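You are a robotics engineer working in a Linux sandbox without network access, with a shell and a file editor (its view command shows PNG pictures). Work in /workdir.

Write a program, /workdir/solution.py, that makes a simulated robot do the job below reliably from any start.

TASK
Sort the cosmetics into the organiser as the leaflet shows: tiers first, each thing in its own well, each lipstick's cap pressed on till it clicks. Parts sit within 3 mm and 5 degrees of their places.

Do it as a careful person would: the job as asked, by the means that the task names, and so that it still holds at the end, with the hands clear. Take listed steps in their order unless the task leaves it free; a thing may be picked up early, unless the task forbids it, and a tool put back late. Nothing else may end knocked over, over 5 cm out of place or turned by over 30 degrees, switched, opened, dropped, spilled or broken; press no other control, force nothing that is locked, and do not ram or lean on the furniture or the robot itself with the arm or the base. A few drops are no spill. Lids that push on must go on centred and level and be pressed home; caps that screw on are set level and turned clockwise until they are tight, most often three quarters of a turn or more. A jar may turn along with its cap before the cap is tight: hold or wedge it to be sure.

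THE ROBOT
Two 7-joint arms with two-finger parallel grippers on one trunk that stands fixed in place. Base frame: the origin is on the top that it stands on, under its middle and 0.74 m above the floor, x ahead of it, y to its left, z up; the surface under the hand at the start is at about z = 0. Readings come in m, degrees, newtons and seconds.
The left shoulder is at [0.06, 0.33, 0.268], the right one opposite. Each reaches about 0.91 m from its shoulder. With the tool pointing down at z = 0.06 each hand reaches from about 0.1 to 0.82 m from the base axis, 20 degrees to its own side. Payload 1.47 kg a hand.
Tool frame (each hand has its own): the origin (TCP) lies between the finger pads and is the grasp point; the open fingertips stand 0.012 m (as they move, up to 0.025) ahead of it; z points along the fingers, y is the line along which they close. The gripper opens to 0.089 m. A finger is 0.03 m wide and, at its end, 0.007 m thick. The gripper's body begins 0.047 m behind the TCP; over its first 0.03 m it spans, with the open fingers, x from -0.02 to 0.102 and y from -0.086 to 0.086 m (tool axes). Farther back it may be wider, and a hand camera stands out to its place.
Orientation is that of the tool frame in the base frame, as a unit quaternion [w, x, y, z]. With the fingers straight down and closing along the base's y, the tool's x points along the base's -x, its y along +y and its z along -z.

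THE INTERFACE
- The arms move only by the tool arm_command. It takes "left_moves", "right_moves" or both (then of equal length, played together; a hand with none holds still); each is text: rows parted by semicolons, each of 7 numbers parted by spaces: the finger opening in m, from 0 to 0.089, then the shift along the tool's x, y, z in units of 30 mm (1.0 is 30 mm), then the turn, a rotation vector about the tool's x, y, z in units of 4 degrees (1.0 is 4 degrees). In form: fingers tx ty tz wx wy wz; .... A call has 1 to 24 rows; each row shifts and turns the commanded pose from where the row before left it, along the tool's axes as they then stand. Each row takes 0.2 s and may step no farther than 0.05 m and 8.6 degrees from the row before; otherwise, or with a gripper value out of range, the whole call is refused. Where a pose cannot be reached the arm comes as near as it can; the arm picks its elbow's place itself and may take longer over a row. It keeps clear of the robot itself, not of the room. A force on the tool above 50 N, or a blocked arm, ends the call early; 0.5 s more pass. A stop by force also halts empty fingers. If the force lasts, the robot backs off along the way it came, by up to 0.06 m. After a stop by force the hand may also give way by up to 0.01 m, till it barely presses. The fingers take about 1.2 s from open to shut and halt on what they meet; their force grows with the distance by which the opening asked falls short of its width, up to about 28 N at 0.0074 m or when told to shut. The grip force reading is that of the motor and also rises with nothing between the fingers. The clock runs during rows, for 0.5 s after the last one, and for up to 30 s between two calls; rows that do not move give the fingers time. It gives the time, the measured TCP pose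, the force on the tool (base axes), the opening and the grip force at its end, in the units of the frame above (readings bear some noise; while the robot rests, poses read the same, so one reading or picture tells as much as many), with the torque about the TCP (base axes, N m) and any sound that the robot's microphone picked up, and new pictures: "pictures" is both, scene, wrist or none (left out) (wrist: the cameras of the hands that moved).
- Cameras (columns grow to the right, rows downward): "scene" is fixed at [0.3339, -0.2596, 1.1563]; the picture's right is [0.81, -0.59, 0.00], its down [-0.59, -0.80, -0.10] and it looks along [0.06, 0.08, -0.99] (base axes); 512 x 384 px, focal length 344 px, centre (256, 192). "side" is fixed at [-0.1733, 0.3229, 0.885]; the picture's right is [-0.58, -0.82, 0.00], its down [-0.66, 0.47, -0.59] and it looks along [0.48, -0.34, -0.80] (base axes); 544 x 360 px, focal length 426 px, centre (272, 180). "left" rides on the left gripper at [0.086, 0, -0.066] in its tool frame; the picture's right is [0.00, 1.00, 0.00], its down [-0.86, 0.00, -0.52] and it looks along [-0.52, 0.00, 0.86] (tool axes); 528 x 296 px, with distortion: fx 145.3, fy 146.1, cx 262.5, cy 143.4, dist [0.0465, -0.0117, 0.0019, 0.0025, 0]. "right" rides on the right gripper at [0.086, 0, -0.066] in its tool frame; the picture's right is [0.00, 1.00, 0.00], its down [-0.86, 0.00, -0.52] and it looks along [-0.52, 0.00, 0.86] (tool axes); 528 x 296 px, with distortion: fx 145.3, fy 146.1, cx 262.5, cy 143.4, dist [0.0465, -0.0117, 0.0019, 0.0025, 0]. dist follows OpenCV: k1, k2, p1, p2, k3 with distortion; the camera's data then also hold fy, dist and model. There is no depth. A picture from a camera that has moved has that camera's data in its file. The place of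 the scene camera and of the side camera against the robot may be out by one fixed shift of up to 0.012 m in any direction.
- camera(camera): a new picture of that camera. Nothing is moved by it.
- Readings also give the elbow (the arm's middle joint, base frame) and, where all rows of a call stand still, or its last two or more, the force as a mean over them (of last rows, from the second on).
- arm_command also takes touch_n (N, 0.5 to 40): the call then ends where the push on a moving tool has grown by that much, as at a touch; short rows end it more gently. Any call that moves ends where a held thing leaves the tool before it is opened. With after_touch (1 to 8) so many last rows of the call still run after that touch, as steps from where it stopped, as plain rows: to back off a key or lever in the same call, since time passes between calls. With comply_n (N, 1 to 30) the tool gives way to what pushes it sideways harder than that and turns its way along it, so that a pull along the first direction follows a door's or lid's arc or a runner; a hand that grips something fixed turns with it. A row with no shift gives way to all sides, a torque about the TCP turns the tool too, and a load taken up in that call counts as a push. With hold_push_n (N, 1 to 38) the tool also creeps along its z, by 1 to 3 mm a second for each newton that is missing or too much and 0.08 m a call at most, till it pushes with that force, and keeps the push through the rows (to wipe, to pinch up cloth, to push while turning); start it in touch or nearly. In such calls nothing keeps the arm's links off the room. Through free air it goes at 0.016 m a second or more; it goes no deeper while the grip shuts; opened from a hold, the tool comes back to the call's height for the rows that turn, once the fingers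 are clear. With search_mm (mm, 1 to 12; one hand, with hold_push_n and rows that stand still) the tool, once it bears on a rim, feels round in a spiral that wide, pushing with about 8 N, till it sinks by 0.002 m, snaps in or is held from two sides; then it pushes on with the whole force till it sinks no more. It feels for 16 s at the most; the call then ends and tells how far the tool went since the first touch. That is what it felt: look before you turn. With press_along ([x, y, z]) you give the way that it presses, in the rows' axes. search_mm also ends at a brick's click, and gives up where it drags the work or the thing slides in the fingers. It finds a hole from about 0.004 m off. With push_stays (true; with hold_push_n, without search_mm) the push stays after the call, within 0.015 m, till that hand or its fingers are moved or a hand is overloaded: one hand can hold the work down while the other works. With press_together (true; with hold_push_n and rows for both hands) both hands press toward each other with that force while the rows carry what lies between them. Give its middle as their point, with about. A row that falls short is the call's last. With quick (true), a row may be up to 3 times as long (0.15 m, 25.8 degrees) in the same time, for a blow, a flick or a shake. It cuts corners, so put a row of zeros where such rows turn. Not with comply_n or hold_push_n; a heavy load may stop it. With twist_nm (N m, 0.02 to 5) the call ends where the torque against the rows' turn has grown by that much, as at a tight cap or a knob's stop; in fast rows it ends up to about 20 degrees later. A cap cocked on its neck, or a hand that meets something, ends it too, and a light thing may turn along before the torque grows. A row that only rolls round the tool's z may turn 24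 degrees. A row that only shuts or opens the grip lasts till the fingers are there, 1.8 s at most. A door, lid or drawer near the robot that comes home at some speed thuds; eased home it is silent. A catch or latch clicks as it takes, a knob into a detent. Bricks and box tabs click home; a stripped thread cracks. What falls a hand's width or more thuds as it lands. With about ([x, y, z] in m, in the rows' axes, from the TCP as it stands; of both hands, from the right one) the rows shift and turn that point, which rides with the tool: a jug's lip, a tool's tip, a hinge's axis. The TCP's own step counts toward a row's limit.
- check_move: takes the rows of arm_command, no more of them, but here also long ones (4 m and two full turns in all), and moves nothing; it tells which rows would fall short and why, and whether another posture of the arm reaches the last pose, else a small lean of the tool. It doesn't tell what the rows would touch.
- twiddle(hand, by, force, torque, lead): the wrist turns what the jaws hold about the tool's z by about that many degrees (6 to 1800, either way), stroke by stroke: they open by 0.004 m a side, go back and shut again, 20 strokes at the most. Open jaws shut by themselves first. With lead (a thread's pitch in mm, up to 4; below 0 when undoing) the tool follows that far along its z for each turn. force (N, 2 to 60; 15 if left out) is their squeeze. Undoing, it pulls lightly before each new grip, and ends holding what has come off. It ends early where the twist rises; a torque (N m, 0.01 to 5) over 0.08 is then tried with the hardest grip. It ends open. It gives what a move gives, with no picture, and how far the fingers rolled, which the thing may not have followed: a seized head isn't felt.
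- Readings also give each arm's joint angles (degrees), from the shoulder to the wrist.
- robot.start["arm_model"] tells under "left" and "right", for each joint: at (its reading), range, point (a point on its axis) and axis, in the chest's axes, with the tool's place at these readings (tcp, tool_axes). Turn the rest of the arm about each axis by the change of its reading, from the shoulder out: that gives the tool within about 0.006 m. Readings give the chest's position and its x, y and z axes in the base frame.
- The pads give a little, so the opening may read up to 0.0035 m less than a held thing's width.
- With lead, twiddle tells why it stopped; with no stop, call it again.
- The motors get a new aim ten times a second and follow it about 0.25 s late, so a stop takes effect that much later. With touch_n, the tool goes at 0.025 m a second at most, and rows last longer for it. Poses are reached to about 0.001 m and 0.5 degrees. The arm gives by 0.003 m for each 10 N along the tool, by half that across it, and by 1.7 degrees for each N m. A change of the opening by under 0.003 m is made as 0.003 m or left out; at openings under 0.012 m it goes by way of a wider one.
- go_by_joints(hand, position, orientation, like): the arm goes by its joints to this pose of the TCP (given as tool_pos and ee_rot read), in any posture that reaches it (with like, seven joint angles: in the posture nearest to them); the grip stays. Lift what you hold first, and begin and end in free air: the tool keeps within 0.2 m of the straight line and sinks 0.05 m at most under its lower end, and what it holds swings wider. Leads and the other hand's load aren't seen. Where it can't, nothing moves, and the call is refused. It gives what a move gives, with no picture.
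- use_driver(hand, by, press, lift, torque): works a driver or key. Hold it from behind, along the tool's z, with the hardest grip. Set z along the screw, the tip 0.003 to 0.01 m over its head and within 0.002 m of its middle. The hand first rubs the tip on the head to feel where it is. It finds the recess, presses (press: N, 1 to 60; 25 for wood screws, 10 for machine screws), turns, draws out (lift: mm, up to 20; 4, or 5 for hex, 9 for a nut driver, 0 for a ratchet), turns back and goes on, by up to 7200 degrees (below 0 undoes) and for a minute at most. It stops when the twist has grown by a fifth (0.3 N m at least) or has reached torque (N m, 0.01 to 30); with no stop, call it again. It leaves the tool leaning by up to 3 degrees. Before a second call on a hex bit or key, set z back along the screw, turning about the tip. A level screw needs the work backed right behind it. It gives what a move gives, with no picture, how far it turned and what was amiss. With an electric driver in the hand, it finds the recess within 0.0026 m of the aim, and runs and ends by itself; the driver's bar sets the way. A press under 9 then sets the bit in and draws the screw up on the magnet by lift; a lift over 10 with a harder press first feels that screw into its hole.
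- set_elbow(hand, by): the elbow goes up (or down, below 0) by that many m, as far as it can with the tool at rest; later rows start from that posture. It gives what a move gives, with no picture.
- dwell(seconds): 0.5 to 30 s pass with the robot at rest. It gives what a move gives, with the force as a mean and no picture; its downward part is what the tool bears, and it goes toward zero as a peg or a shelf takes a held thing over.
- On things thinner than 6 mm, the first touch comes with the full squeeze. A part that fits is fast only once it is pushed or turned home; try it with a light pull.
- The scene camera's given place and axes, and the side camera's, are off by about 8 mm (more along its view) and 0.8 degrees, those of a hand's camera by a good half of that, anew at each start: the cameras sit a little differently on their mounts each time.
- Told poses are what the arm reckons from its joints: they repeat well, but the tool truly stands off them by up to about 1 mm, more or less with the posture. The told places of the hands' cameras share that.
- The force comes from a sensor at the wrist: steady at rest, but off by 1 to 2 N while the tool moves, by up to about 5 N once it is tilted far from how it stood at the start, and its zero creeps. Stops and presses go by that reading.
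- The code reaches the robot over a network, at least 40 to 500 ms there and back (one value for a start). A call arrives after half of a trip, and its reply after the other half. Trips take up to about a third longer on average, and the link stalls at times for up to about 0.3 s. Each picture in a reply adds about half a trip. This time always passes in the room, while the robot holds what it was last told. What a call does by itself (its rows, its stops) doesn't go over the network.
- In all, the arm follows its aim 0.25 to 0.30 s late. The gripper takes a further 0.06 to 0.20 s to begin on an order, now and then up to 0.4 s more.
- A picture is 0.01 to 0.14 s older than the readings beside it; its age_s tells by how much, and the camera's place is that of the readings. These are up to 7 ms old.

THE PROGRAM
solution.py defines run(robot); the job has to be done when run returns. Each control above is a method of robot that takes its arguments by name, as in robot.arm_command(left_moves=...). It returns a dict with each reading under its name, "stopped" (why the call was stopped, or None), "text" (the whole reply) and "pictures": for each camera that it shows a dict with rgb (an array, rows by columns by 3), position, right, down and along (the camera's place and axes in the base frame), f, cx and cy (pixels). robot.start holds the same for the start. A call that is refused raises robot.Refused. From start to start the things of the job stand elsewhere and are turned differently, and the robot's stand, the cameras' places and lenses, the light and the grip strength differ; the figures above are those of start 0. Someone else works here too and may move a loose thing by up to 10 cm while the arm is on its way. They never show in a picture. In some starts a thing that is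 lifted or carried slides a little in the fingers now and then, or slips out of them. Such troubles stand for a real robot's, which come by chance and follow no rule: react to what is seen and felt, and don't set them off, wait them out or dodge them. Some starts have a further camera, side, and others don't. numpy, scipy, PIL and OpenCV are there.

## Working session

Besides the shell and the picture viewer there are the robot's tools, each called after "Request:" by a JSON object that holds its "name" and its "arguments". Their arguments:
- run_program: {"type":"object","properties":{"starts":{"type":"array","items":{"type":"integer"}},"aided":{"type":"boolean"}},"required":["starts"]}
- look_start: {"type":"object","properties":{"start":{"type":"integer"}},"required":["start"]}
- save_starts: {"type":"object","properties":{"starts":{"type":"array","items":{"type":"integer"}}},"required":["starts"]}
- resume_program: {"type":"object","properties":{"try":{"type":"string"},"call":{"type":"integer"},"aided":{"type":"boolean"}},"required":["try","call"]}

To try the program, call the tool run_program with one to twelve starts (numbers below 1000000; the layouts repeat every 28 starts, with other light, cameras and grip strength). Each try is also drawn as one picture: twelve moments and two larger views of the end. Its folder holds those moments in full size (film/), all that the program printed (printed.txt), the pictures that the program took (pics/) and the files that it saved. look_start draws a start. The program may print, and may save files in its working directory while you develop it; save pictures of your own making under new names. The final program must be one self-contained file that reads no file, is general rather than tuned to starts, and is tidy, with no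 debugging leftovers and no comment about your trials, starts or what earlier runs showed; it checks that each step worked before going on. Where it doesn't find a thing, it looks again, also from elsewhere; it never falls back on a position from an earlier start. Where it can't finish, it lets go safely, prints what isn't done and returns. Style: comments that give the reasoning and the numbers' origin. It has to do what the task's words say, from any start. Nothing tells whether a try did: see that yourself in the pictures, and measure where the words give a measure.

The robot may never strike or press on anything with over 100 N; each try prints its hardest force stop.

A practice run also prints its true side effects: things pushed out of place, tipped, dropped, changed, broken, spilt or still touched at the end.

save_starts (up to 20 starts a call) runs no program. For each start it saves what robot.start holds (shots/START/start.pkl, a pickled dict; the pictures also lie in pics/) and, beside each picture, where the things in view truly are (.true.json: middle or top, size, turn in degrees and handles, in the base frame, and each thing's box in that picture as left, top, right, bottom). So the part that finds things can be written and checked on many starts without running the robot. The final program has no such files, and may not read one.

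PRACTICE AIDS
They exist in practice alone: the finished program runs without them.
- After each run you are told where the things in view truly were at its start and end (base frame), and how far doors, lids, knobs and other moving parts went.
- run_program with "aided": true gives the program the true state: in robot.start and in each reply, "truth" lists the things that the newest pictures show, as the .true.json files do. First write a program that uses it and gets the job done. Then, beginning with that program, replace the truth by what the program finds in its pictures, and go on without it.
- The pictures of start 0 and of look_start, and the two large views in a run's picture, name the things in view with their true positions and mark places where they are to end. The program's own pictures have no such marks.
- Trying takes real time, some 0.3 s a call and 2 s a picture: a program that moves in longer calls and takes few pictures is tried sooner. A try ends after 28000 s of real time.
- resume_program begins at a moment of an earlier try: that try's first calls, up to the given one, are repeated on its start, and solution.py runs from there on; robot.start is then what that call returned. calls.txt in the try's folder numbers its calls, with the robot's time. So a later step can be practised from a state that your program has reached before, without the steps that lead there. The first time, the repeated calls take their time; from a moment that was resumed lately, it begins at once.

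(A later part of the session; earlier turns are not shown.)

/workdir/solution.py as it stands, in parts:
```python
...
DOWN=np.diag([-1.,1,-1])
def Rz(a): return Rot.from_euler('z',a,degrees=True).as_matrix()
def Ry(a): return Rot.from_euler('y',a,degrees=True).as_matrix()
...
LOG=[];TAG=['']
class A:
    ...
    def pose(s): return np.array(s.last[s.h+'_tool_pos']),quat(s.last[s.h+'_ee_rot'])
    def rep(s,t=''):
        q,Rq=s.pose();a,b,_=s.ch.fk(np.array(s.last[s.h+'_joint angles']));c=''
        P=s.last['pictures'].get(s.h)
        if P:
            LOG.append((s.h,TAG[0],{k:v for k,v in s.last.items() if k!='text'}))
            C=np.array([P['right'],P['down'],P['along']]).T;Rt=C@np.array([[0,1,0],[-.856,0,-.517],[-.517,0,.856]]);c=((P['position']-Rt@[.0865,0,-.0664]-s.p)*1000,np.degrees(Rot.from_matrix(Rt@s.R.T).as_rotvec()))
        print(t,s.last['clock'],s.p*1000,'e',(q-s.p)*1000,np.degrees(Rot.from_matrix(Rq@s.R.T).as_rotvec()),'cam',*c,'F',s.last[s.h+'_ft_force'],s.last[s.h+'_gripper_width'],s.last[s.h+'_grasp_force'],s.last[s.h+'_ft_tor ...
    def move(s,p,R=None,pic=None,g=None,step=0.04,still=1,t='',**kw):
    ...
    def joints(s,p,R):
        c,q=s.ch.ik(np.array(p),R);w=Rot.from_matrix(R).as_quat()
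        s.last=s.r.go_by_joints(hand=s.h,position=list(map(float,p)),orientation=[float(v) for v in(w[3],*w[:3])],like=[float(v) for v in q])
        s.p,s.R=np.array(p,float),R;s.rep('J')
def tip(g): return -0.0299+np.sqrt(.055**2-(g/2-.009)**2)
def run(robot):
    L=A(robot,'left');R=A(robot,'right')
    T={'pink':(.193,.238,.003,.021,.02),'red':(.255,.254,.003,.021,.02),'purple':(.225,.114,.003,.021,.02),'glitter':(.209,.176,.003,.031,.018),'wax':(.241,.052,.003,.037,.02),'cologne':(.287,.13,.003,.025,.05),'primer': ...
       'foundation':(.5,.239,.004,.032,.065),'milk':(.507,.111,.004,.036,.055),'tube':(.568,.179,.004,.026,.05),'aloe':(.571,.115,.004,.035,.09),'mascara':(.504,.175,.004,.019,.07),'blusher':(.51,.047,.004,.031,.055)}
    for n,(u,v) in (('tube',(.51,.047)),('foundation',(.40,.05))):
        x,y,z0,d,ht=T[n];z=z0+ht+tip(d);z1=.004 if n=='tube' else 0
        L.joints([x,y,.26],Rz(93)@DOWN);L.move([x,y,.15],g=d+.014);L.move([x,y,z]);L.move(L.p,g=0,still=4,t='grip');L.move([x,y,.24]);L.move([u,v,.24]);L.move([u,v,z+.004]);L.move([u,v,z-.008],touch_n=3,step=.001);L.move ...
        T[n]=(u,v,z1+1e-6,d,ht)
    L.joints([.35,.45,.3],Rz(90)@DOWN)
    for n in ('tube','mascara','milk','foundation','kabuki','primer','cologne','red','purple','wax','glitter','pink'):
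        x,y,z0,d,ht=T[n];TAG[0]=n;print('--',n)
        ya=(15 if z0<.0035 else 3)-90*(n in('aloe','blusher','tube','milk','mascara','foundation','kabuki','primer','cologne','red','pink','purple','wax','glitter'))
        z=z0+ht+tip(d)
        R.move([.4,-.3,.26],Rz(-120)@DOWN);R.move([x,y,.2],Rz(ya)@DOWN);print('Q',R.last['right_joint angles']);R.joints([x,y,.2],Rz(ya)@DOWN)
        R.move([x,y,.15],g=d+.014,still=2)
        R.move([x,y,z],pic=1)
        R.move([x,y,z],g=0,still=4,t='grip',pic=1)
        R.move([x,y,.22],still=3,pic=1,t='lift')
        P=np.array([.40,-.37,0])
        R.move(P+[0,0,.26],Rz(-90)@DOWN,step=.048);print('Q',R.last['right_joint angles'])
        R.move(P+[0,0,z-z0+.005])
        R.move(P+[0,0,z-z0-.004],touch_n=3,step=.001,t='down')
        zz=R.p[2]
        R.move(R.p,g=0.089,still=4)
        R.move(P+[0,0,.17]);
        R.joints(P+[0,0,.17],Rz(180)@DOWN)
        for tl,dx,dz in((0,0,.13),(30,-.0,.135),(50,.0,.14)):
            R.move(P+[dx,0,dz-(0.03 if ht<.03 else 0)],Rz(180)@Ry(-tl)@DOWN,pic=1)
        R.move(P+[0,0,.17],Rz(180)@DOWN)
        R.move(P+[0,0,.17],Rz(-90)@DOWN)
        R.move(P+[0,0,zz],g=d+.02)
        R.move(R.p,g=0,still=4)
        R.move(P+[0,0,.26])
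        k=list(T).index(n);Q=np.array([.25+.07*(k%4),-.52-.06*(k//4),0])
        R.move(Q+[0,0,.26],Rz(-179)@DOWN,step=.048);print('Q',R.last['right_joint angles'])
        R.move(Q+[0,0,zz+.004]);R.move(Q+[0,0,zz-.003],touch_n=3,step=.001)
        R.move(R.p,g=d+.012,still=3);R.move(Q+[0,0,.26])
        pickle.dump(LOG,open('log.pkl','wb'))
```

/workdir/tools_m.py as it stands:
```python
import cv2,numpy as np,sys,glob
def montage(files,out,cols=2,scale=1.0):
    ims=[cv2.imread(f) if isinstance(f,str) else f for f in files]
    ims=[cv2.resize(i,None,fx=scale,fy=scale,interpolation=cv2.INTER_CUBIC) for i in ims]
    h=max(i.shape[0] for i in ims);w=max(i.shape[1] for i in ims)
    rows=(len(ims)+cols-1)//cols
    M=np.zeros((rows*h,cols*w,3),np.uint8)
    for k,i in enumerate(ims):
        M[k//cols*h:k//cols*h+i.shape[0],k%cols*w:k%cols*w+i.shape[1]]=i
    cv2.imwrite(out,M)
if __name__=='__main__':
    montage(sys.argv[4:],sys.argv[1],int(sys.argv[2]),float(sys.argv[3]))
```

View /workdir/tmp/a.png

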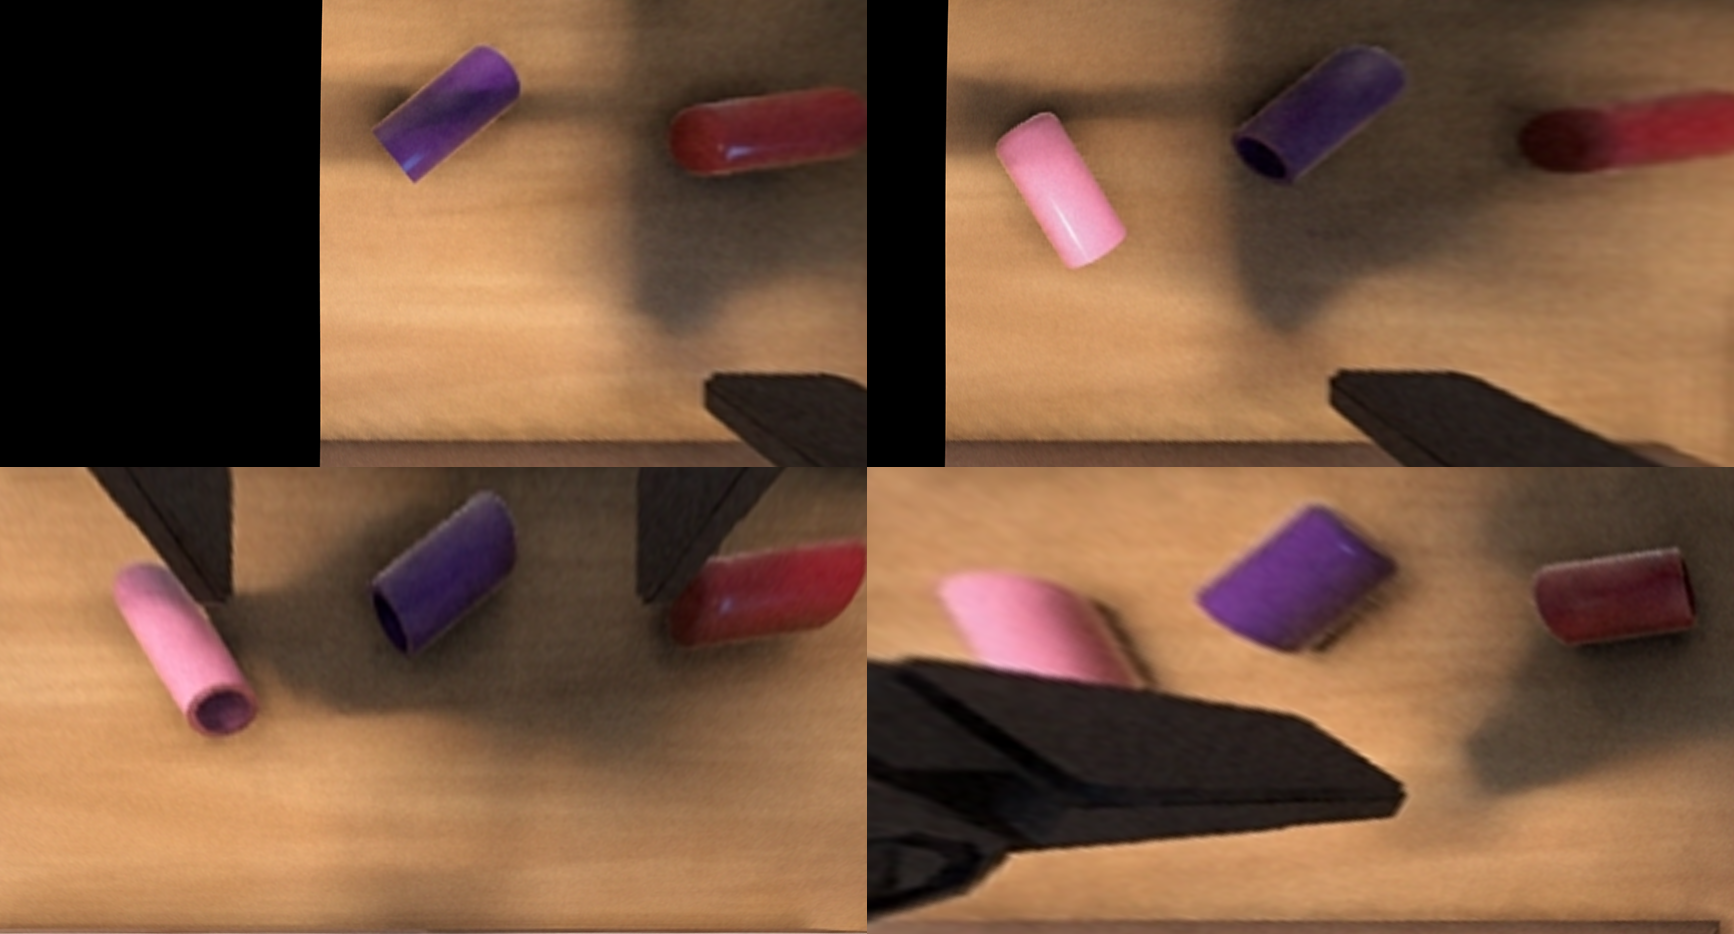

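```bash
cd /workdir; python3 - <<'E'
s=open('solution.py').read()
head=s[:s.index('def run(robot):')]
open('dev/head2.py','w').write(head)
open('solution.py','w').write(head+'''
def run(robot):
    R=A(robot,'right')
    def pick(x,y,z0,d,ht,ya):
        z=z0+ht+tip(d)
        R.joints([x,y,.2],Rz(ya)@DOWN);R.move([x,y,.15],g=d+.012,still=2)
        R.move([x,y,z],pic=1);R.move([x,y,z],g=0,still=4,t='grip',pic=1);R.move([x,y,.2],pic=1,t='lift')
        return z-z0
    R.move([R.p[0],R.p[1],.26]);R.move([.35,-.1,.26],Rz(-75)@DOWN)
    TAG[0]='primer'
    h=pick(.271,.192,.003,.028,.065,-75)
    W=np.array([.3278,-.1275,.05])
    R.move(W+[0,0,.15],Rz(0)@DOWN)
    for dx,dy in ((0,0),(1,0),(-1,0),(0,1),(0,-1),(1.6,0),(-1.6,0),(0,1.6),(0,-1.6),(2.3,0),(0,2.3)):
        P=W+[dx*.001,dy*.001,h]
        R.move(P+[0,0,.004],pic=1,t='over %s %s'%(dx,dy))
        R.move(P+[0,0,-.007],touch_n=5,step=.001,still=0,t='   depth');print('     DEPTH',(P[2]-R.p[2])*1000)
        R.move([R.p[0],R.p[1],P[2]+.01])
    for dx,dy in((3,0),(0,-3)):
        P=W+[dx*.001,dy*.001,h]
        R.move(P+[0,0,.002],pic=1,t='search')
        R.last=robot.arm_command(right_moves=';'.join(['0 0 0 0 0 0 0']*6),hold_push_n=8,search_mm=5,pictures='wrist');R.rep('searched');print(R.last['text'])
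        R.p,R.R=R.pose();print('     DEPTH',(P[2]-R.p[2])*1000,(R.p-W)*1000)
        if dx: R.move([R.p[0],R.p[1],P[2]+.01])
    R.move(R.p+[0,0,.003]);R.move(R.p+[0,0,-.03],touch_n=5,step=.0015,still=0,t='floor');print('     DEPTH',(P[2]-R.p[2])*1000)
    R.move(R.p,g=.036,still=3,pic=1);R.move([R.p[0],R.p[1],.22],pic=1)
    TAG[0]='pink'
    R.move([.3,.1,.22],Rz(-75)@DOWN)
    h=pick(.255,.254,.003,.021,.022,-75)
    W=np.array([.2772,-.0624,.035])
    R.move(W+[0,0,.18],Rz(0)@DOWN);P=W+[0,0,h]
    R.move(P+[0,0,.002],pic=1)
    R.move(P+[0,0,-.024],touch_n=5,step=.001,still=0,t='floor',pic=1);print('     DEPTH',(P[2]-R.p[2])*1000)
    if P[2]-R.p[2]<.003:
        R.last=robot.arm_command(right_moves=';'.join(['0 0 0 0 0 0 0']*6),hold_push_n=8,search_mm=5,pictures='wrist');R.rep('searched');R.p,R.R=R.pose();print('     DEPTH',(P[2]-R.p[2])*1000,(R.p-W)*1000)
    R.move(R.p,g=.029,still=3,pic=1);R.move([R.p[0],R.p[1],.2],pic=1)
    TAG[0]='cap'
    # red cap: closed (508.6,-243.4), open (513.8,-286.3)
    R.move([.511,-.265,.2],Rz(-83)@DOWN)
    h=pick(.511,-.265,0,.021,.003,-83)
    Q=np.array([.36,-.48,0])
    R.move(Q+[0,0,.2],Rz(-90)@DOWN);R.move(Q+[0,0,h+.004]);R.move(Q+[0,0,h-.002],touch_n=2,step=.001,still=0);R.move(R.p,g=.035,still=3,pic=1);R.move(Q+[0,0,.15],pic=1)
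    # open end points to -y
    T=Rz(90)@Ry(55)@DOWN;c=Q+[0,.004,.0105];tp=c+[0,-.002,.005];tcp=tp-T[:,2]*tip(.021)
    R.joints(tcp-T[:,2]*.08,T);R.move(R.p,pic=1);R.move(tcp-T[:,2]*.01,pic=1);R.move(tcp,touch_n=3,step=.002,pic=1);R.move(R.p,g=0,still=4,pic=1,t='grip')
    foot=T.T@(Q+[0,-.021,.0105]-tcp)
    R.move(R.p+[0,0,.1],pic=1)
    T2=Rz(90)@Ry(-35)@DOWN;tcp=Q-T2@foot
    R.move(tcp+[0,0,.09],T2,pic=1);print(R.last['right_joint angles'],R.last['right_elbow']);R.move(tcp+[0,0,.005],pic=1);R.move(tcp+[0,0,-.004],touch_n=2,step=.001,still=0,t='stand')
    R.move(R.p,g=.04,still=3,pic=1);R.move(R.p-T2[:,2]*.06,pic=1);R.move(Q+[0,0,.15],Rz(90)@DOWN,pic=1)
    h=pick(Q[0],Q[1],0,.021,.022,-90)
    R.move(W+[0,0,.17],Rz(0)@DOWN,pic=1)
    pickle.dump(LOG,open('log.pkl','wb'))
''')
E
```

```text
(no output)
```

Request:
{"name": "resume_program", "arguments": {"try": "006_start0", "call": 87}}

```text
start 0: the program ran to its end; ended at 364 s after 90 calls; force stops 0; side effects: org cap red is still touched; picture: runs/009_start0/film.png
truly, at the start (base frame, m): low tier middle [0.333, -0.354, 0.013], turned 3.0 degrees; lipstick middle [0.255, 0.254, 0.038], turned -75.0 degrees; lipstick middle [0.193, 0.238, 0.038], turned -75.0 degrees; lipstick middle [0.225, 0.114, 0.038], turned -75.0 degrees; glitter pot middle [0.209, 0.176, 0.022], turned -75.0 degrees; hair wax pot middle [0.241, 0.052, 0.023], turned -75.0 degrees; middle tier middle [0.351, -0.451, 0.02], turned -12.0 degrees; cologne bottle middle [0.287, 0.13, 0.039], turned -75.0 degrees; primer bottle middle [0.271, 0.192, 0.045], turned -75.0 degrees; foundation bottle middle [0.5, 0.239, 0.047], turned -87.0 degrees; cleansing milk bottle middle [0.507, 0.111, 0.046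], turned -87.0 degrees; high tier middle [0.425, -0.587, 0.028], turned 163.0 degrees; hand cream tube middle [0.568, 0.179, 0.053], turned -87.0 degrees; aloe gel bottle middle [0.571, 0.115, 0.06], turned -87.0 degrees; mascara middle [0.504, 0.175, 0.052], turned -87.0 degrees; blusher brush middle [0.51, 0.047, 0.055], turned -87.0 degrees
truly, at the end (base frame, m): low tier middle [0.277, -0.16, 0.023], turned -90.0 degrees; lipstick middle [0.277, -0.062, 0.054], turned -1.0 degrees; lipstick middle [0.193, 0.238, 0.038], turned -75.0 degrees; lipstick middle [0.225, 0.114, 0.038], turned -75.0 degrees; glitter pot middle [0.209, 0.176, 0.022], turned -75.0 degrees; hair wax pot middle [0.241, 0.052, 0.023], turned -75.0 degrees; middle tier middle [0.328, -0.16, 0.03], turned -90.0 degrees; cologne bottle middle [0.287, 0.13, 0.039], turned -75.0 degrees; primer bottle middle [0.328, -0.127, 0.072], turned 1.0 degrees; foundation bottle middle [0.5, 0.239, 0.047], turned -87.0 degrees; cleansing milk bottle middle [0.507, 0.111, 0.046], turned -87.0 degrees; high tier middle [0.379, -0.159, 0.038], turned -90.0 degrees; hand cream tube middle [0.568, 0.179, 0.053], turned -87.0 degrees; aloe gel bottle middle [0.46, -0.64, 0.056], turned 180.0 degrees; mascara middle [0.504, 0.175, 0.052], turned -87.0 degrees; blusher brush middle [0.321, -0.701, 0.051], turned -179.0 degrees
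-0.29] [-0.09 -0.14  0.07] cam [-0.63  0.26 -0.21] [-0.12 -0.13  0.15] F [-0.1, 0.1, 0.5] 0.0349 0.0 [0.06, 0.02, 0.01]  []
grip 335.9 [ 360.   -457.46   29.89] e [ 0.    0.26 -0.29] [-0.09 -0.14  0.07] cam [-0.61  0.36 -0.21] [-0.12 -0.14  0.16] F [-0.3, 0.0, 0.5] 0.0204 27.8 [0.05, -0.01, 0.04]  []
 337.3 [ 360.   -457.46  129.89] e [-0.4   0.26 -0.29] [-0.09 -0.14  0.07] cam [-0.86  0.46 -0.32] [-0.11 -0.12  0.14] F [-0.3, 0.0, 0.0] 0.0204 28.0 [0.01, 0.0, 0.03]  []
 340.6 [ 360.   -499.39  133.54] e [-0.2  -0.31 -0.14] [-0.03 -0.1   0.05] cam [-0.56  0.13 -0.05] [-0.01 -0.05  0.14] F [-0.1, 0.1, 0.1] 0.0204 27.7 [-0.02, -0.01, -0.01]  []
[52.2, -33.7, -92.3, 132.7, -5.7, 67.9, 59.2] [0.001, -0.492, 0.5101]
 342.0 [ 360.   -499.39   48.54] e [ 0.2   0.19 -0.24] [-0.1  -0.02  0.08] cam [-0.24  0.53 -0.29] [-0.09 -0.03  0.13] F [-0.1, -0.1, 0.2] 0.0204 28.0 [0.01, -0.01, -0.01]  []
stand 343.8 [ 360.   -499.39   39.54] e [ 0.1  -0.11  5.16] [-0.03 -0.1   0.05] cam F [0.0, -0.1, 0.8] 0.0204 28.0 [-0.04, 0.0, -0.02] stopped in row 6 (right hand): the force on the tool changed []
 345.6 [ 360.1 -499.5   44.7] e [0.  0.1 0. ] [0. 0. 0.] cam [-0.33  0.73  0.  ] [-0.09  0.07  0.07] F [0.0, 0.0, 0.6] 0.0399 0.0 [-0.04, 0.01, 0.0]  []
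 346.9 [ 360.1  -533.91   93.85] e [-0.4  -0.19 -0.05] [0. 0. 0.] cam [-0.52  0.25 -0.16] [-0.1   0.06  0.07] F [0.0, -0.1, 0.2] 0.0399 0.1 [0.01, 0.01, 0.0]  []
 348.7 [ 360. -480.  150.] e [ 0.  -0.5  0. ] [ 0.08  0.41 -0.32] cam [-0.48  0.3   0.01] [ 0.08  0.4  -0.26] F [-0.1, -0.2, 0.3] 0.0399 0.1 [0.04, -0.01, 0.0]  []
J 353.5 [ 360. -480.  200.] e [0.3 0.  0. ] [ 0.   -0.16 -0.16] cam F [-0.2, -0.2, 0.5] 0.0399 0.0 [0.03, -0.02, 0.0]  []
 354.9 [ 360. -480.  150.] e [ 0.   0.  -0.4] [ 0.   -0.16 -0.16] cam F [-0.2, 0.0, 0.2] 0.0328 0.0 [0.0, -0.01, 0.0]  []
 356.3 [ 360.   -480.     47.08] e [0.3  0.6  0.12] [ 0.   -0.16 -0.16] cam [-0.17  0.98  0.15] [-0.02 -0.15 -0.1 ] F [0.3, 0.0, 0.6] 0.0328 0.0 [0.01, 0.05, 0.0]  []
grip 358.5 [ 360.   -480.     47.08] e [-0.5  -0.1   0.12] [ 0.   -0.16 -0.16] cam [-0.74  0.27  0.07] [-0.03 -0.18 -0.1 ] F [-0.1, -0.2, 0.1] 0.0208 27.5 [0.05, -0.01, 0.0]  []
lift 360.1 [ 360. -480.  200.] e [-0.2  0.4  0.4] [ 0.   -0.16 -0.16] cam [-0.43  0.55  0.36] [-0.04 -0.16 -0.08] F [-0.1, 0.2, -0.3] 0.0208 27.9 [-0.01, 0.01, 0.01]  []
 363.5 [277.2 -62.4 205. ] e [-0.2  0.4 -0.6] [ 0.11 -0.11  0.  ] cam [-0.39  0.99 -0.58] [ 0.05 -0.08  0.09] F [-0.2, 0.2, 0.2] 0.0208 27.8 [-0.02, -0.01, -0.01]  []
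```

```bash
cd /workdir; sed -e 's/cam \[[^]]*\] \[[^]]*\]//' -e 's/stopped in row/row/' -e 's/(right hand): the force on the tool//' runs/009_start0/printed.txt | grep -v -E '^(left|chest|right_(joint|elbow))' | grep -E 'depth|DEPTH|search|floor|stopped|sound|felt|sank|went|grip' | cut -c1-420
```

```text
grip 191.4 [271.   192.    92.87] e [-0.2   0.1  -0.57] [-0.25  0.05 -0.21]  F [-0.1, 0.3, 0.3] 0.0208 27.7 [-0.02, 0.0, 0.0]  []
   depth 200.1 [ 327.8  -127.5   132.87] e [-0.1   0.   -0.27] [0.   0.11 0.  ] cam F [0.0, -0.2, -0.5] 0.0208 28.2 [0.04, 0.02, 0.0]  []
     DEPTH 7.000000000000006
   depth 205.3 [ 328.8  -127.5   132.87] e [-0.2  -0.2   0.13] [0.   0.11 0.  ] cam F [0.1, 0.1, -0.2] 0.0208 27.2 [0.0, 0.04, 0.0]  []
     DEPTH 7.000000000000006
   depth 210.3 [ 326.8  -127.5   132.87] e [ 0.5  -0.2   0.23] [0.   0.11 0.  ] cam F [0.4, 0.1, -0.1] 0.0208 28.1 [-0.01, -0.04, -0.01]  []
     DEPTH 7.000000000000006
   depth 215.4 [ 327.8  -126.5   132.87] e [ 0.   -0.7  -0.27] [ 0.    0.11 -0.11] cam F [0.3, 0.2, -0.1] 0.0208 27.8 [-0.03, 0.05, -0.01]  []
     DEPTH 7.000000000000006
   depth 220.5 [ 327.8  -128.5   132.87] e [0.2  0.2  0.53] [0.11 0.11 0.  ] cam F [-0.1, 0.2, -0.3] 0.0208 28.2 [0.05, -0.02, 0.0]  []
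     DEPTH 7.000000000000006
   depth 225.3 [ 329.4  -127.5   132.87] e [-0.6   0.    4.23] [0.   0.23 0.  ] cam F [-0.6, -0.2, 0.8] 0.0208 28.1 [-0.02, 0.09, 0.0] row 11  change []
     DEPTH 2.7722557505166225
   depth 230.3 [ 326.2  -127.5   132.87] e [ 0.8   0.1  -0.07] [-0.   -0.11 -0.11] cam F [0.1, -0.3, -0.3] 0.0208 27.4 [0.03, -0.05, 0.01]  []
     DEPTH 7.000000000000006
   depth 235.2 [ 327.8  -125.9   132.87] e [ 0.2  -0.5   4.43] [ 0.   -0.11  0.  ] cam F [-0.2, -0.4, 0.3] 0.0208 28.2 [-0.09, 0.03, 0.0] row 11  change []
     DEPTH 2.5722557505166166
   depth 240.2 [ 327.8  -129.1   132.87] e [0.3  0.7  0.63] [ 0.11  0.   -0.  ] cam F [0.0, 0.3, -0.4] 0.0208 27.8 [0.03, 0.02, 0.0]  []
     DEPTH 7.000000000000006
   depth 244.8 [ 330.1  -127.5   132.87] e [-0.3   0.3   5.33] [0.   0.11 0.  ] cam F [-0.8, -0.1, 0.1] 0.0208 28.2 [0.0, 0.07, -0.01] row 10  change []
     DEPTH 1.6722557505166324
   depth 249.4 [ 327.8  -125.2   132.87] e [ 0.5  -0.8   5.13] [-0.11 -0.    0.  ] cam F [-0.4, -0.9, 0.2] 0.0208 28.0 [-0.05, 0.0, 0.0] row 10  change []
     DEPTH 1.8722557505166104
search 251.4 [ 330.8  -127.5   141.87] e [0.7  0.5  0.73] [ 0.23 -0.11 -0.11]  F [-0.1, 0.3, -0.1] 0.0208 27.9 [-0.03, 0.0, -0.01]  []
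searched 263.9 [ 330.8  -127.5   141.87] e [ -4.6    0.4  -22.87] [ 0.34 -0.23 -0.12]  F [-0.3, 0.0, 0.6] 0.0208 27.8 [0.0, 0.02, -0.01] row 6 (right hand): it sank and bears again, or i ['the right tool went since the first touch: [-0.0055, -0.0009, -0.0202]']
right_gripper_width: 0.0208
the right tool went since the first touch: [-0.0055, -0.0009, -0.0202]
row 6 (right hand): it sank and bears again, or is held from two sides; the commanded pose is now the measured one
     DEPTH 20.872255750516626 [-1.6  0.4 69. ]
search 265.9 [ 327.8  -130.5   141.87] e [-0.2  -0.1  -0.17] [-0.   -0.11 -0.  ]  F [0.2, -0.2, 0.1] 0.0208 27.7 [0.04, 0.05, 0.0]  []
searched 272.0 [ 327.8  -130.5   141.87] e [ -1.3    1.9  -22.97] [ 1.15 -0.69 -0.  ]  F [0.0, 0.2, 0.7] 0.0208 27.3 [-0.05, 0.05, -0.01] row 6 (right hand): it sank and bears again, or i ['the right tool went since the first touch: [-0.0017, 0.0012, -0.0196]']
right_gripper_width: 0.0208
the right tool went since the first touch: [-0.0017, 0.0012, -0.0196]
row 6 (right hand): it sank and bears again, or is held from two sides; the commanded pose is now the measured one
     DEPTH 20.972255750516617 [-1.3 -1.1 68.9]
floor 274.6 [ 326.5 -128.6   91.9] e [ 0.   0.  27.2] [0. 0. 0.] cam F [-0.2, -0.2, 0.8] 0.0208 28.4 [0.01, 0.01, -0.01] row 5  changed []
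     DEPTH 20.772255750516624
grip 288.6 [255.   254.    50.08] e [-0.6  -0.2   0.02] [ 0.16  0.02 -0.05]  F [-0.2, 0.0, 0.4] 0.0208 28.3 [0.01, -0.01, 0.0]  []
floor 299.6 [277.2  -62.4   58.08] e [-0.3   0.4   7.82] [-0.11  0.    0.23] cam F [-0.1, -0.1, 1.0] 0.0208 28.2 [-0.03, 0.0, 0.01] row 21  change []
     DEPTH 16.179541649599074
grip 312.4 [ 511.   -265.     28.08] e [ 0.   -0.1   0.02] [0.24 0.1  0.22]  F [-0.1, 0.2, 0.0] 0.0204 27.7 [-0.02, -0.02, 0.0]  []
grip 335.9 [ 360.   -457.46   29.89] e [ 0.    0.26 -0.29] [-0.09 -0.14  0.07]  F [-0.3, 0.0, 0.5] 0.0204 27.8 [0.05, -0.01, 0.04]  []
grip 358.5 [ 360.   -480.     47.08] e [-0.5  -0.1   0.12] [ 0.   -0.16 -0.16]  F [-0.1, -0.2, 0.1] 0.0208 27.5 [0.05, -0.01, 0.0]  []
```

View /workdir/runs/009_start0/film.png

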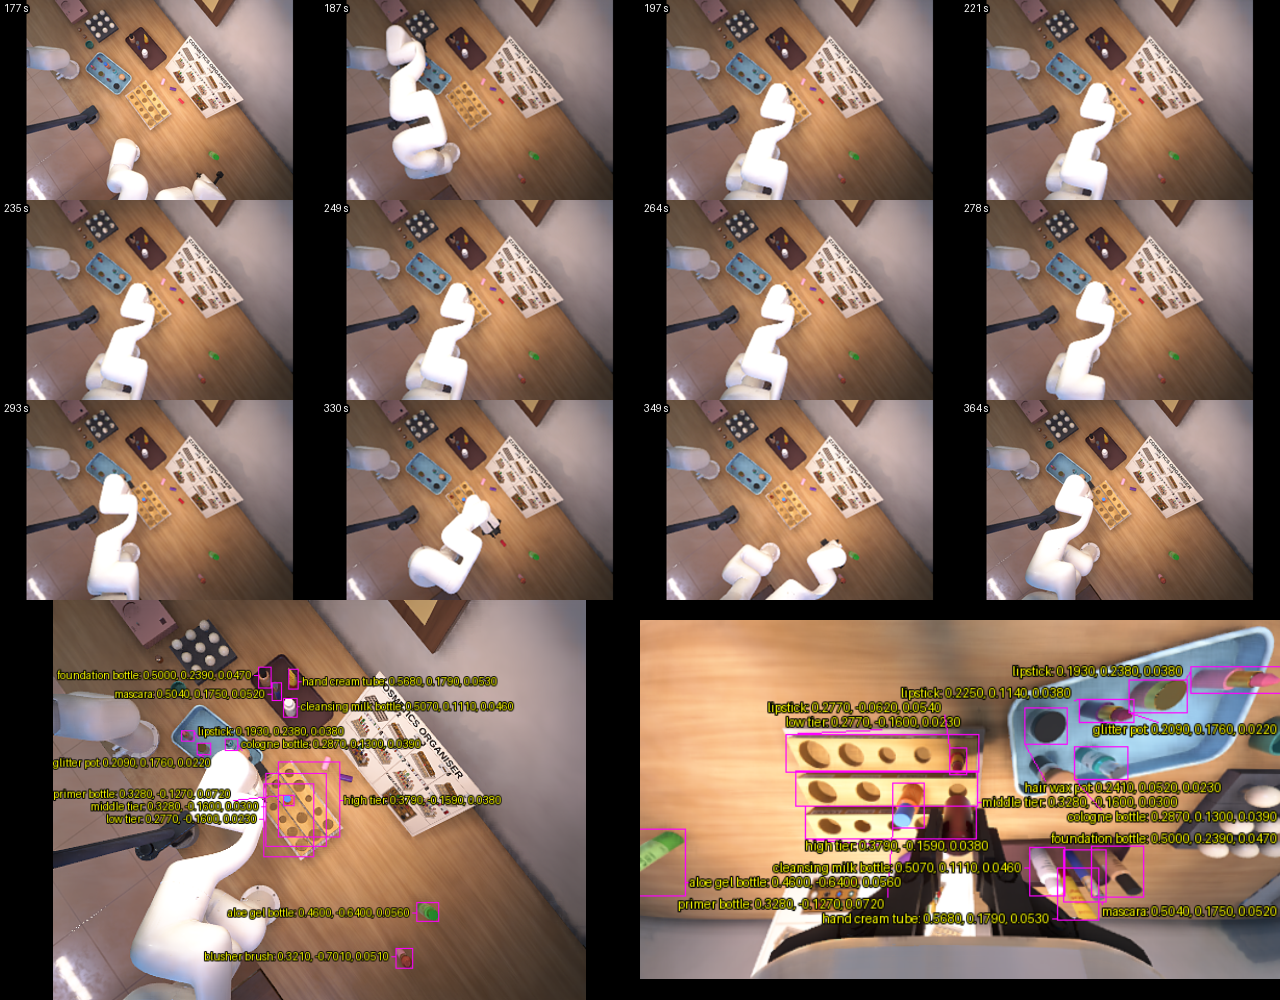

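```bash
cd /workdir; tail -2 runs/009_start0/calls.txt; cp dev/head2.py solution.py; cat >> solution.py <<'E'
def run(robot):
    R=A(robot,'right');R.g=0
    W=np.array([.2772,-.0624,.019]);h=.0471
    R.joints(W+[0,0,.14],Rz(0)@DOWN);R.move(R.p,pic=1)
    for dx,dy in ((0,0),(1.2,0),(-1.2,0),(0,1.2),(0,-1.2),(2,0),(0,2)):
        P=W+[dx*.001,dy*.001,h]
        R.move(P+[0,0,.060],pic=1,t='over %s %s'%(dx,dy))
        R.move(P+[0,0,.030],touch_n=3,step=.0015,still=0,t='   depth');print('     MOUTH',(R.p-P)*1000)
        R.move([R.p[0],R.p[1],P[2]+.06])
    P=W+[0,0,h]
    R.move(P+[0,0,.060]);R.move(P+[0,0,.030],touch_n=3,step=.0015,still=0,t='   depth',pic=1)
    for f in (6,10,15,20,25,30,35):
        R.last=robot.arm_command(right_moves=';'.join(['0 0 0 0 0 0 0']*5),hold_push_n=f,pictures='wrist');R.rep('push %d'%f);print('     MOUTH',(R.pose()[0]-P)*1000,[ (k,v) for k,v in R.last.items() if not k.startswith(('left','right_','chest','text','pic'))])
    R.p,R.R=R.pose()
    R.move(R.p+[0,0,.004],pic=1,t='pull');R.move(R.p+[0,0,-.003])
    R.move(R.p,g=.03,still=3,pic=1);R.move(R.p+[0,0,.1],pic=1);R.move(R.p+[-.03,0,-.03],Rz(0)@Ry(-25)@DOWN,pic=1)
    pickle.dump(LOG,open('log.pkl','wb'))
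E
```

```text
176 360.1 s arm_command
177 363.5 s arm_command
```

Request:
{"name": "resume_program", "arguments": {"try": "009_start0", "call": 177}}

```text
start 0: the program ran to its end; ended at 428 s after 37 calls; force stops 0; side effects: none; picture: runs/010_start0/film.png
truly, at the start (base frame, m): low tier middle [0.333, -0.354, 0.013], turned 3.0 degrees; lipstick middle [0.255, 0.254, 0.038], turned -75.0 degrees; lipstick middle [0.193, 0.238, 0.038], turned -75.0 degrees; lipstick middle [0.225, 0.114, 0.038], turned -75.0 degrees; glitter pot middle [0.209, 0.176, 0.022], turned -75.0 degrees; hair wax pot middle [0.241, 0.052, 0.023], turned -75.0 degrees; middle tier middle [0.351, -0.451, 0.02], turned -12.0 degrees; cologne bottle middle [0.287, 0.13, 0.039], turned -75.0 degrees; primer bottle middle [0.271, 0.192, 0.045], turned -75.0 degrees; foundation bottle middle [0.5, 0.239, 0.047], turned -87.0 degrees; cleansing milk bottle middle [0.507, 0.111, 0.046], turned -87.0 degrees; high tier middle [0.425, -0.587, 0.028], turned 163.0 degrees; hand cream tube middle [0.568, 0.179, 0.053], turned -87.0 degrees; aloe gel bottle middle [0.571, 0.115, 0.06], turned -87.0 degrees; mascara middle [0.504, 0.175, 0.052], turned -87.0 degrees; blusher brush middle [0.51, 0.047, 0.055], turned -87.0 degrees
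truly, at the end (base frame, m): low tier middle [0.277, -0.159, 0.023], turned -90.0 degrees; lipstick middle [0.277, -0.061, 0.054], turned 1.0 degrees; lipstick middle [0.193, 0.238, 0.038], turned -75.0 degrees; lipstick middle [0.225, 0.114, 0.038], turned -75.0 degrees; glitter pot middle [0.209, 0.176, 0.022], turned -75.0 degrees; hair wax pot middle [0.241, 0.052, 0.023], turned -75.0 degrees; middle tier middle [0.328, -0.16, 0.03], turned -90.0 degrees; cologne bottle middle [0.287, 0.13, 0.039], turned -75.0 degrees; primer bottle middle [0.328, -0.127, 0.072], turned 1.0 degrees; foundation bottle middle [0.5, 0.239, 0.047], turned -87.0 degrees; cleansing milk bottle middle [0.507, 0.111, 0.046], turned -87.0 degrees; high tier middle [0.379, -0.159, 0.038], turned -90.0 degrees; hand cream tube middle [0.568, 0.179, 0.053], turned -87.0 degrees; aloe gel bottle middle [0.46, -0.64, 0.056], turned 180.0 degrees; mascara middle [0.504, 0.175, 0.052], turned -87.0 degrees; blusher brush middle [0.321, -0.701, 0.051], turned -179.0 degrees
H [ 1.   0.8 34.9] [('stopped', None), ('clock', 412.2), ("right joints allow a turn about the tool's z of", [350.0, -50.0])]
push 15 413.8 [277.2 -62.3 101.6] e [ 0.8  0.8 -1.5] [-0.11  0.   -0.  ] cam [ 0.77  1.33 -1.52] [-0.08  0.06  0.06] F [-3.6, -3.4, 16.2] 0.0208 27.7 [-0.25, 0.14, -0.01]  ['heard: snap']
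     MOUTH [ 0.8  0.9 34. ] [('stopped', None), ('clock', 413.8), ("right joints allow a turn about the tool's z of", [350.0, -50.0]), ('heard', 'snap')]
push 20 415.5 [277.2 -62.3 101.6] e [ 1.   1.  -1.6] [-0.   -0.11  0.  ] cam [ 0.98  1.44 -1.57] [ 0.01 -0.04  0.07] F [-3.6, -3.9, 20.0] 0.0204 28.2 [-0.24, 0.17, -0.02]  []
     MOUTH [ 1.   1.1 33.9] [('stopped', None), ('clock', 415.5), ("right joints allow a turn about the tool's z of", [350.0, -50.0])]
push 25 417.1 [277.2 -62.3 101.6] e [ 1.9  1.6 -2.1] [ 0.11 -0.34 -0.11] cam [ 1.37  2.1  -1.95] [ 0.04 -0.38  0.02] F [-2.3, -5.3, 23.6] 0.0208 27.9 [-0.27, 0.07, -0.01]  []
     MOUTH [ 1.9  1.7 33.4] [('stopped', None), ('clock', 417.1), ("right joints allow a turn about the tool's z of", [350.0, -50.0])]
push 30 418.7 [277.2 -62.3 101.6] e [ 2.7  2.1 -3.8] [ 0.11 -0.46  0.  ] cam [ 2.38  2.7  -3.8 ] [ 0.09 -0.48  0.04] F [-3.3, -7.1, 29.7] 0.0208 27.7 [-0.31, 0.08, 0.0]  []
     MOUTH [ 2.7  2.2 31.7] [('stopped', None), ('clock', 418.7), ("right joints allow a turn about the tool's z of", [310.0, -50.0])]
push 35 420.4 [277.2 -62.3 101.6] e [  3.4   1.8 -11.6] [ 0.11 -0.46 -0.11] cam [  3.27   2.52 -11.53] [ 0.04 -0.46  0.03] F [-3.0, -7.1, 29.2] 0.0208 27.7 [-0.33, 0.07, 0.01]  []
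     MOUTH [ 3.4  1.9 23.9] [('stopped', None), ('clock', 420.4), ("right joints allow a turn about the tool's z of", [310.0, -50.0])]
pull 421.4 [280.6 -60.5  94. ] e [-0.5 -0.5 -3.9] [ 0.34 -0.12  0.  ] cam [-0.72 -0.05 -4.09] [ 0.33 -0.1   0.12] F [-0.7, -4.1, 18.8] 0.0208 27.8 [-0.12, -0.07, 0.0]  []
 422.4 [280.6 -60.5  91. ] e [-0.4 -0.2 -1. ] [ 0.23 -0.    0.12] cam F [-2.5, -6.2, 26.4] 0.0208 27.4 [-0.28, 0.04, 0.01]  []
 425.1 [280.6 -60.5  91. ] e [-0.5 -0.2 -0.4] [ 0.23 -0.    0.12] cam [-0.7   0.24 -0.38] [ 0.18 -0.03  0.16] F [0.0, -0.3, -0.1] 0.03 0.1 [0.07, 0.02, -0.01]  []
 426.6 [280.6 -60.5 191. ] e [ -3.4  -2.1 -13.7] [0.23 0.69 0.12] cam [ -3.69  -1.61 -13.62] [0.15 0.65 0.15] F [-0.1, -0.4, -0.2] 0.03 0.1 [0.06, 0.0, 0.0]  []
 428.2 [250.6 -60.5 161. ] e [ -3.6  -1.9 -13.5] [-0.05  0.51  0.22] cam [ -3.67  -1.31 -13.54] [-0.13  0.54  0.29] F [0.0, -0.3, -0.1] 0.03 0.1 [0.06, 0.0, 0.02]  []
```

```bash
cd /workdir; sed -e 's/cam \[[^]]*\] \[[^]]*\]//' -e 's/stopped in row/row/' -e 's/(right hand): the force on the tool//' runs/010_start0/printed.txt | grep -E 'depth|MOUTH|push' | cut -c1-200 | head -24; python3 tools_m.py tmp/a.png 3 1.2 $(ls runs/010_start0/pics/*right.png | sed -n '2p;3p;10p;13p;20p;21p')
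```

```text
   depth 371.4 [277.2 -62.4  96.1] e [0.  0.2 5.6] [ 0.   -0.11 -0.11] cam F [-0.1, -0.1, 0.7] 0.0208 28.1 [0.02, 0.01, 0.0] row 18  change []
     MOUTH [ 0.   0.2 35.6]
   depth 375.4 [278.4 -62.4  96.1] e [ 0.4  0.4 22.5] [-0.   -0.11  0.  ] cam F [0.2, -0.3, 0.4] 0.0208 27.8 [0.07, 0.06, 0.0] row 7  changed []
     MOUTH [ 0.4  0.4 52.5]
   depth 381.9 [276.  -62.4  96.1] e [ 0.1 -0.1  5.4] [0. 0. 0.] cam F [-0.1, -0.1, 1.4] 0.0208 28.0 [0.02, 0.02, -0.01] row 19  change []
     MOUTH [ 0.1 -0.1 35.4]
   depth 388.1 [277.2 -61.2  96.1] e [ 0.  -0.6  5.6] [0. 0. 0.] cam F [0.0, -0.3, 0.8] 0.0204 28.1 [0.04, 0.0, 0.01] row 18  change []
     MOUTH [ 0.  -0.6 35.6]
   depth 394.6 [277.2 -63.6  96.1] e [0.2 0.6 5.4] [ 0.    0.11 -0.  ] cam F [-0.3, -0.5, 0.9] 0.0204 28.1 [0.06, -0.01, 0.0] row 19  change []
     MOUTH [ 0.2  0.6 35.4]
   depth 398.6 [279.2 -62.4  96.1] e [-0.2  0.1 23. ] [0. 0. 0.] cam F [-0.6, -0.3, 0.8] 0.0204 28.1 [0.05, -0.04, 0.0] row 7  changed []
     MOUTH [-0.2  0.1 53. ]
   depth 402.6 [277.2 -60.4  96.1] e [ 0.  -0.2 22.7] [0. 0. 0.] cam F [0.1, -0.2, 0.0] 0.0204 27.7 [0.03, 0.03, 0.0] row 7  changed []
     MOUTH [ 0.  -0.2 52.7]
   depth 408.9 [277.2 -62.4  96.1] e [0.  0.1 5.5] [0. 0. 0.]  F [-0.1, -0.2, 0.6] 0.0204 27.6 [0.02, 0.02, -0.01] row 19  change []
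push 6 410.6 [277.2 -62.3 101.6] e [ 0.3  0.2 -0.3] [ 0.23 -0.23  0.  ]  F [-0.4, -0.2, 6.2] 0.0204 27.6 [0.0, -0.01, 0.0]  []
     MOUTH [ 0.3  0.3 35.2] [('stopped', None), ('clock', 410.6), ("right joints allow a turn about the tool's z of", [350.0, -50.0])]
push 10 412.2 [277.2 -62.3 101.6] e [ 1.   0.7 -0.6] [ 0.11 -0.11  0.  ]  F [-1.7, -1.6, 10.7] 0.0208 27.7 [-0.05, 0.07, -0.01]  []
     MOUTH [ 1.   0.8 34.9] [('stopped', None), ('clock', 412.2), ("right joints allow a turn about the tool's z of", [350.0, -50.0])]
push 15 413.8 [277.2 -62.3 101.6] e [ 0.8  0.8 -1.5] [-0.11  0.   -0.  ]  F [-3.6, -3.4, 16.2] 0.0208 27.7 [-0.25, 0.14, -0.01]  ['heard: snap']
     MOUTH [ 0.8  0.9 34. ] [('stopped', None), ('clock', 413.8), ("right joints allow a turn about the tool's z of", [350.0, -50.0]), ('heard', 'snap')]
push 20 415.5 [277.2 -62.3 101.6] e [ 1.   1.  -1.6] [-0.   -0.11  0.  ]  F [-3.6, -3.9, 20.0] 0.0204 28.2 [-0.24, 0.17, -0.02]  []
     MOUTH [ 1.   1.1 33.9] [('stopped', None), ('clock', 415.5), ("right joints allow a turn about the tool's z of", [350.0, -50.0])]
push 25 417.1 [277.2 -62.3 101.6] e [ 1.9  1.6 -2.1] [ 0.11 -0.34 -0.11]  F [-2.3, -5.3, 23.6] 0.0208 27.9 [-0.27, 0.07, -0.01]  []
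```

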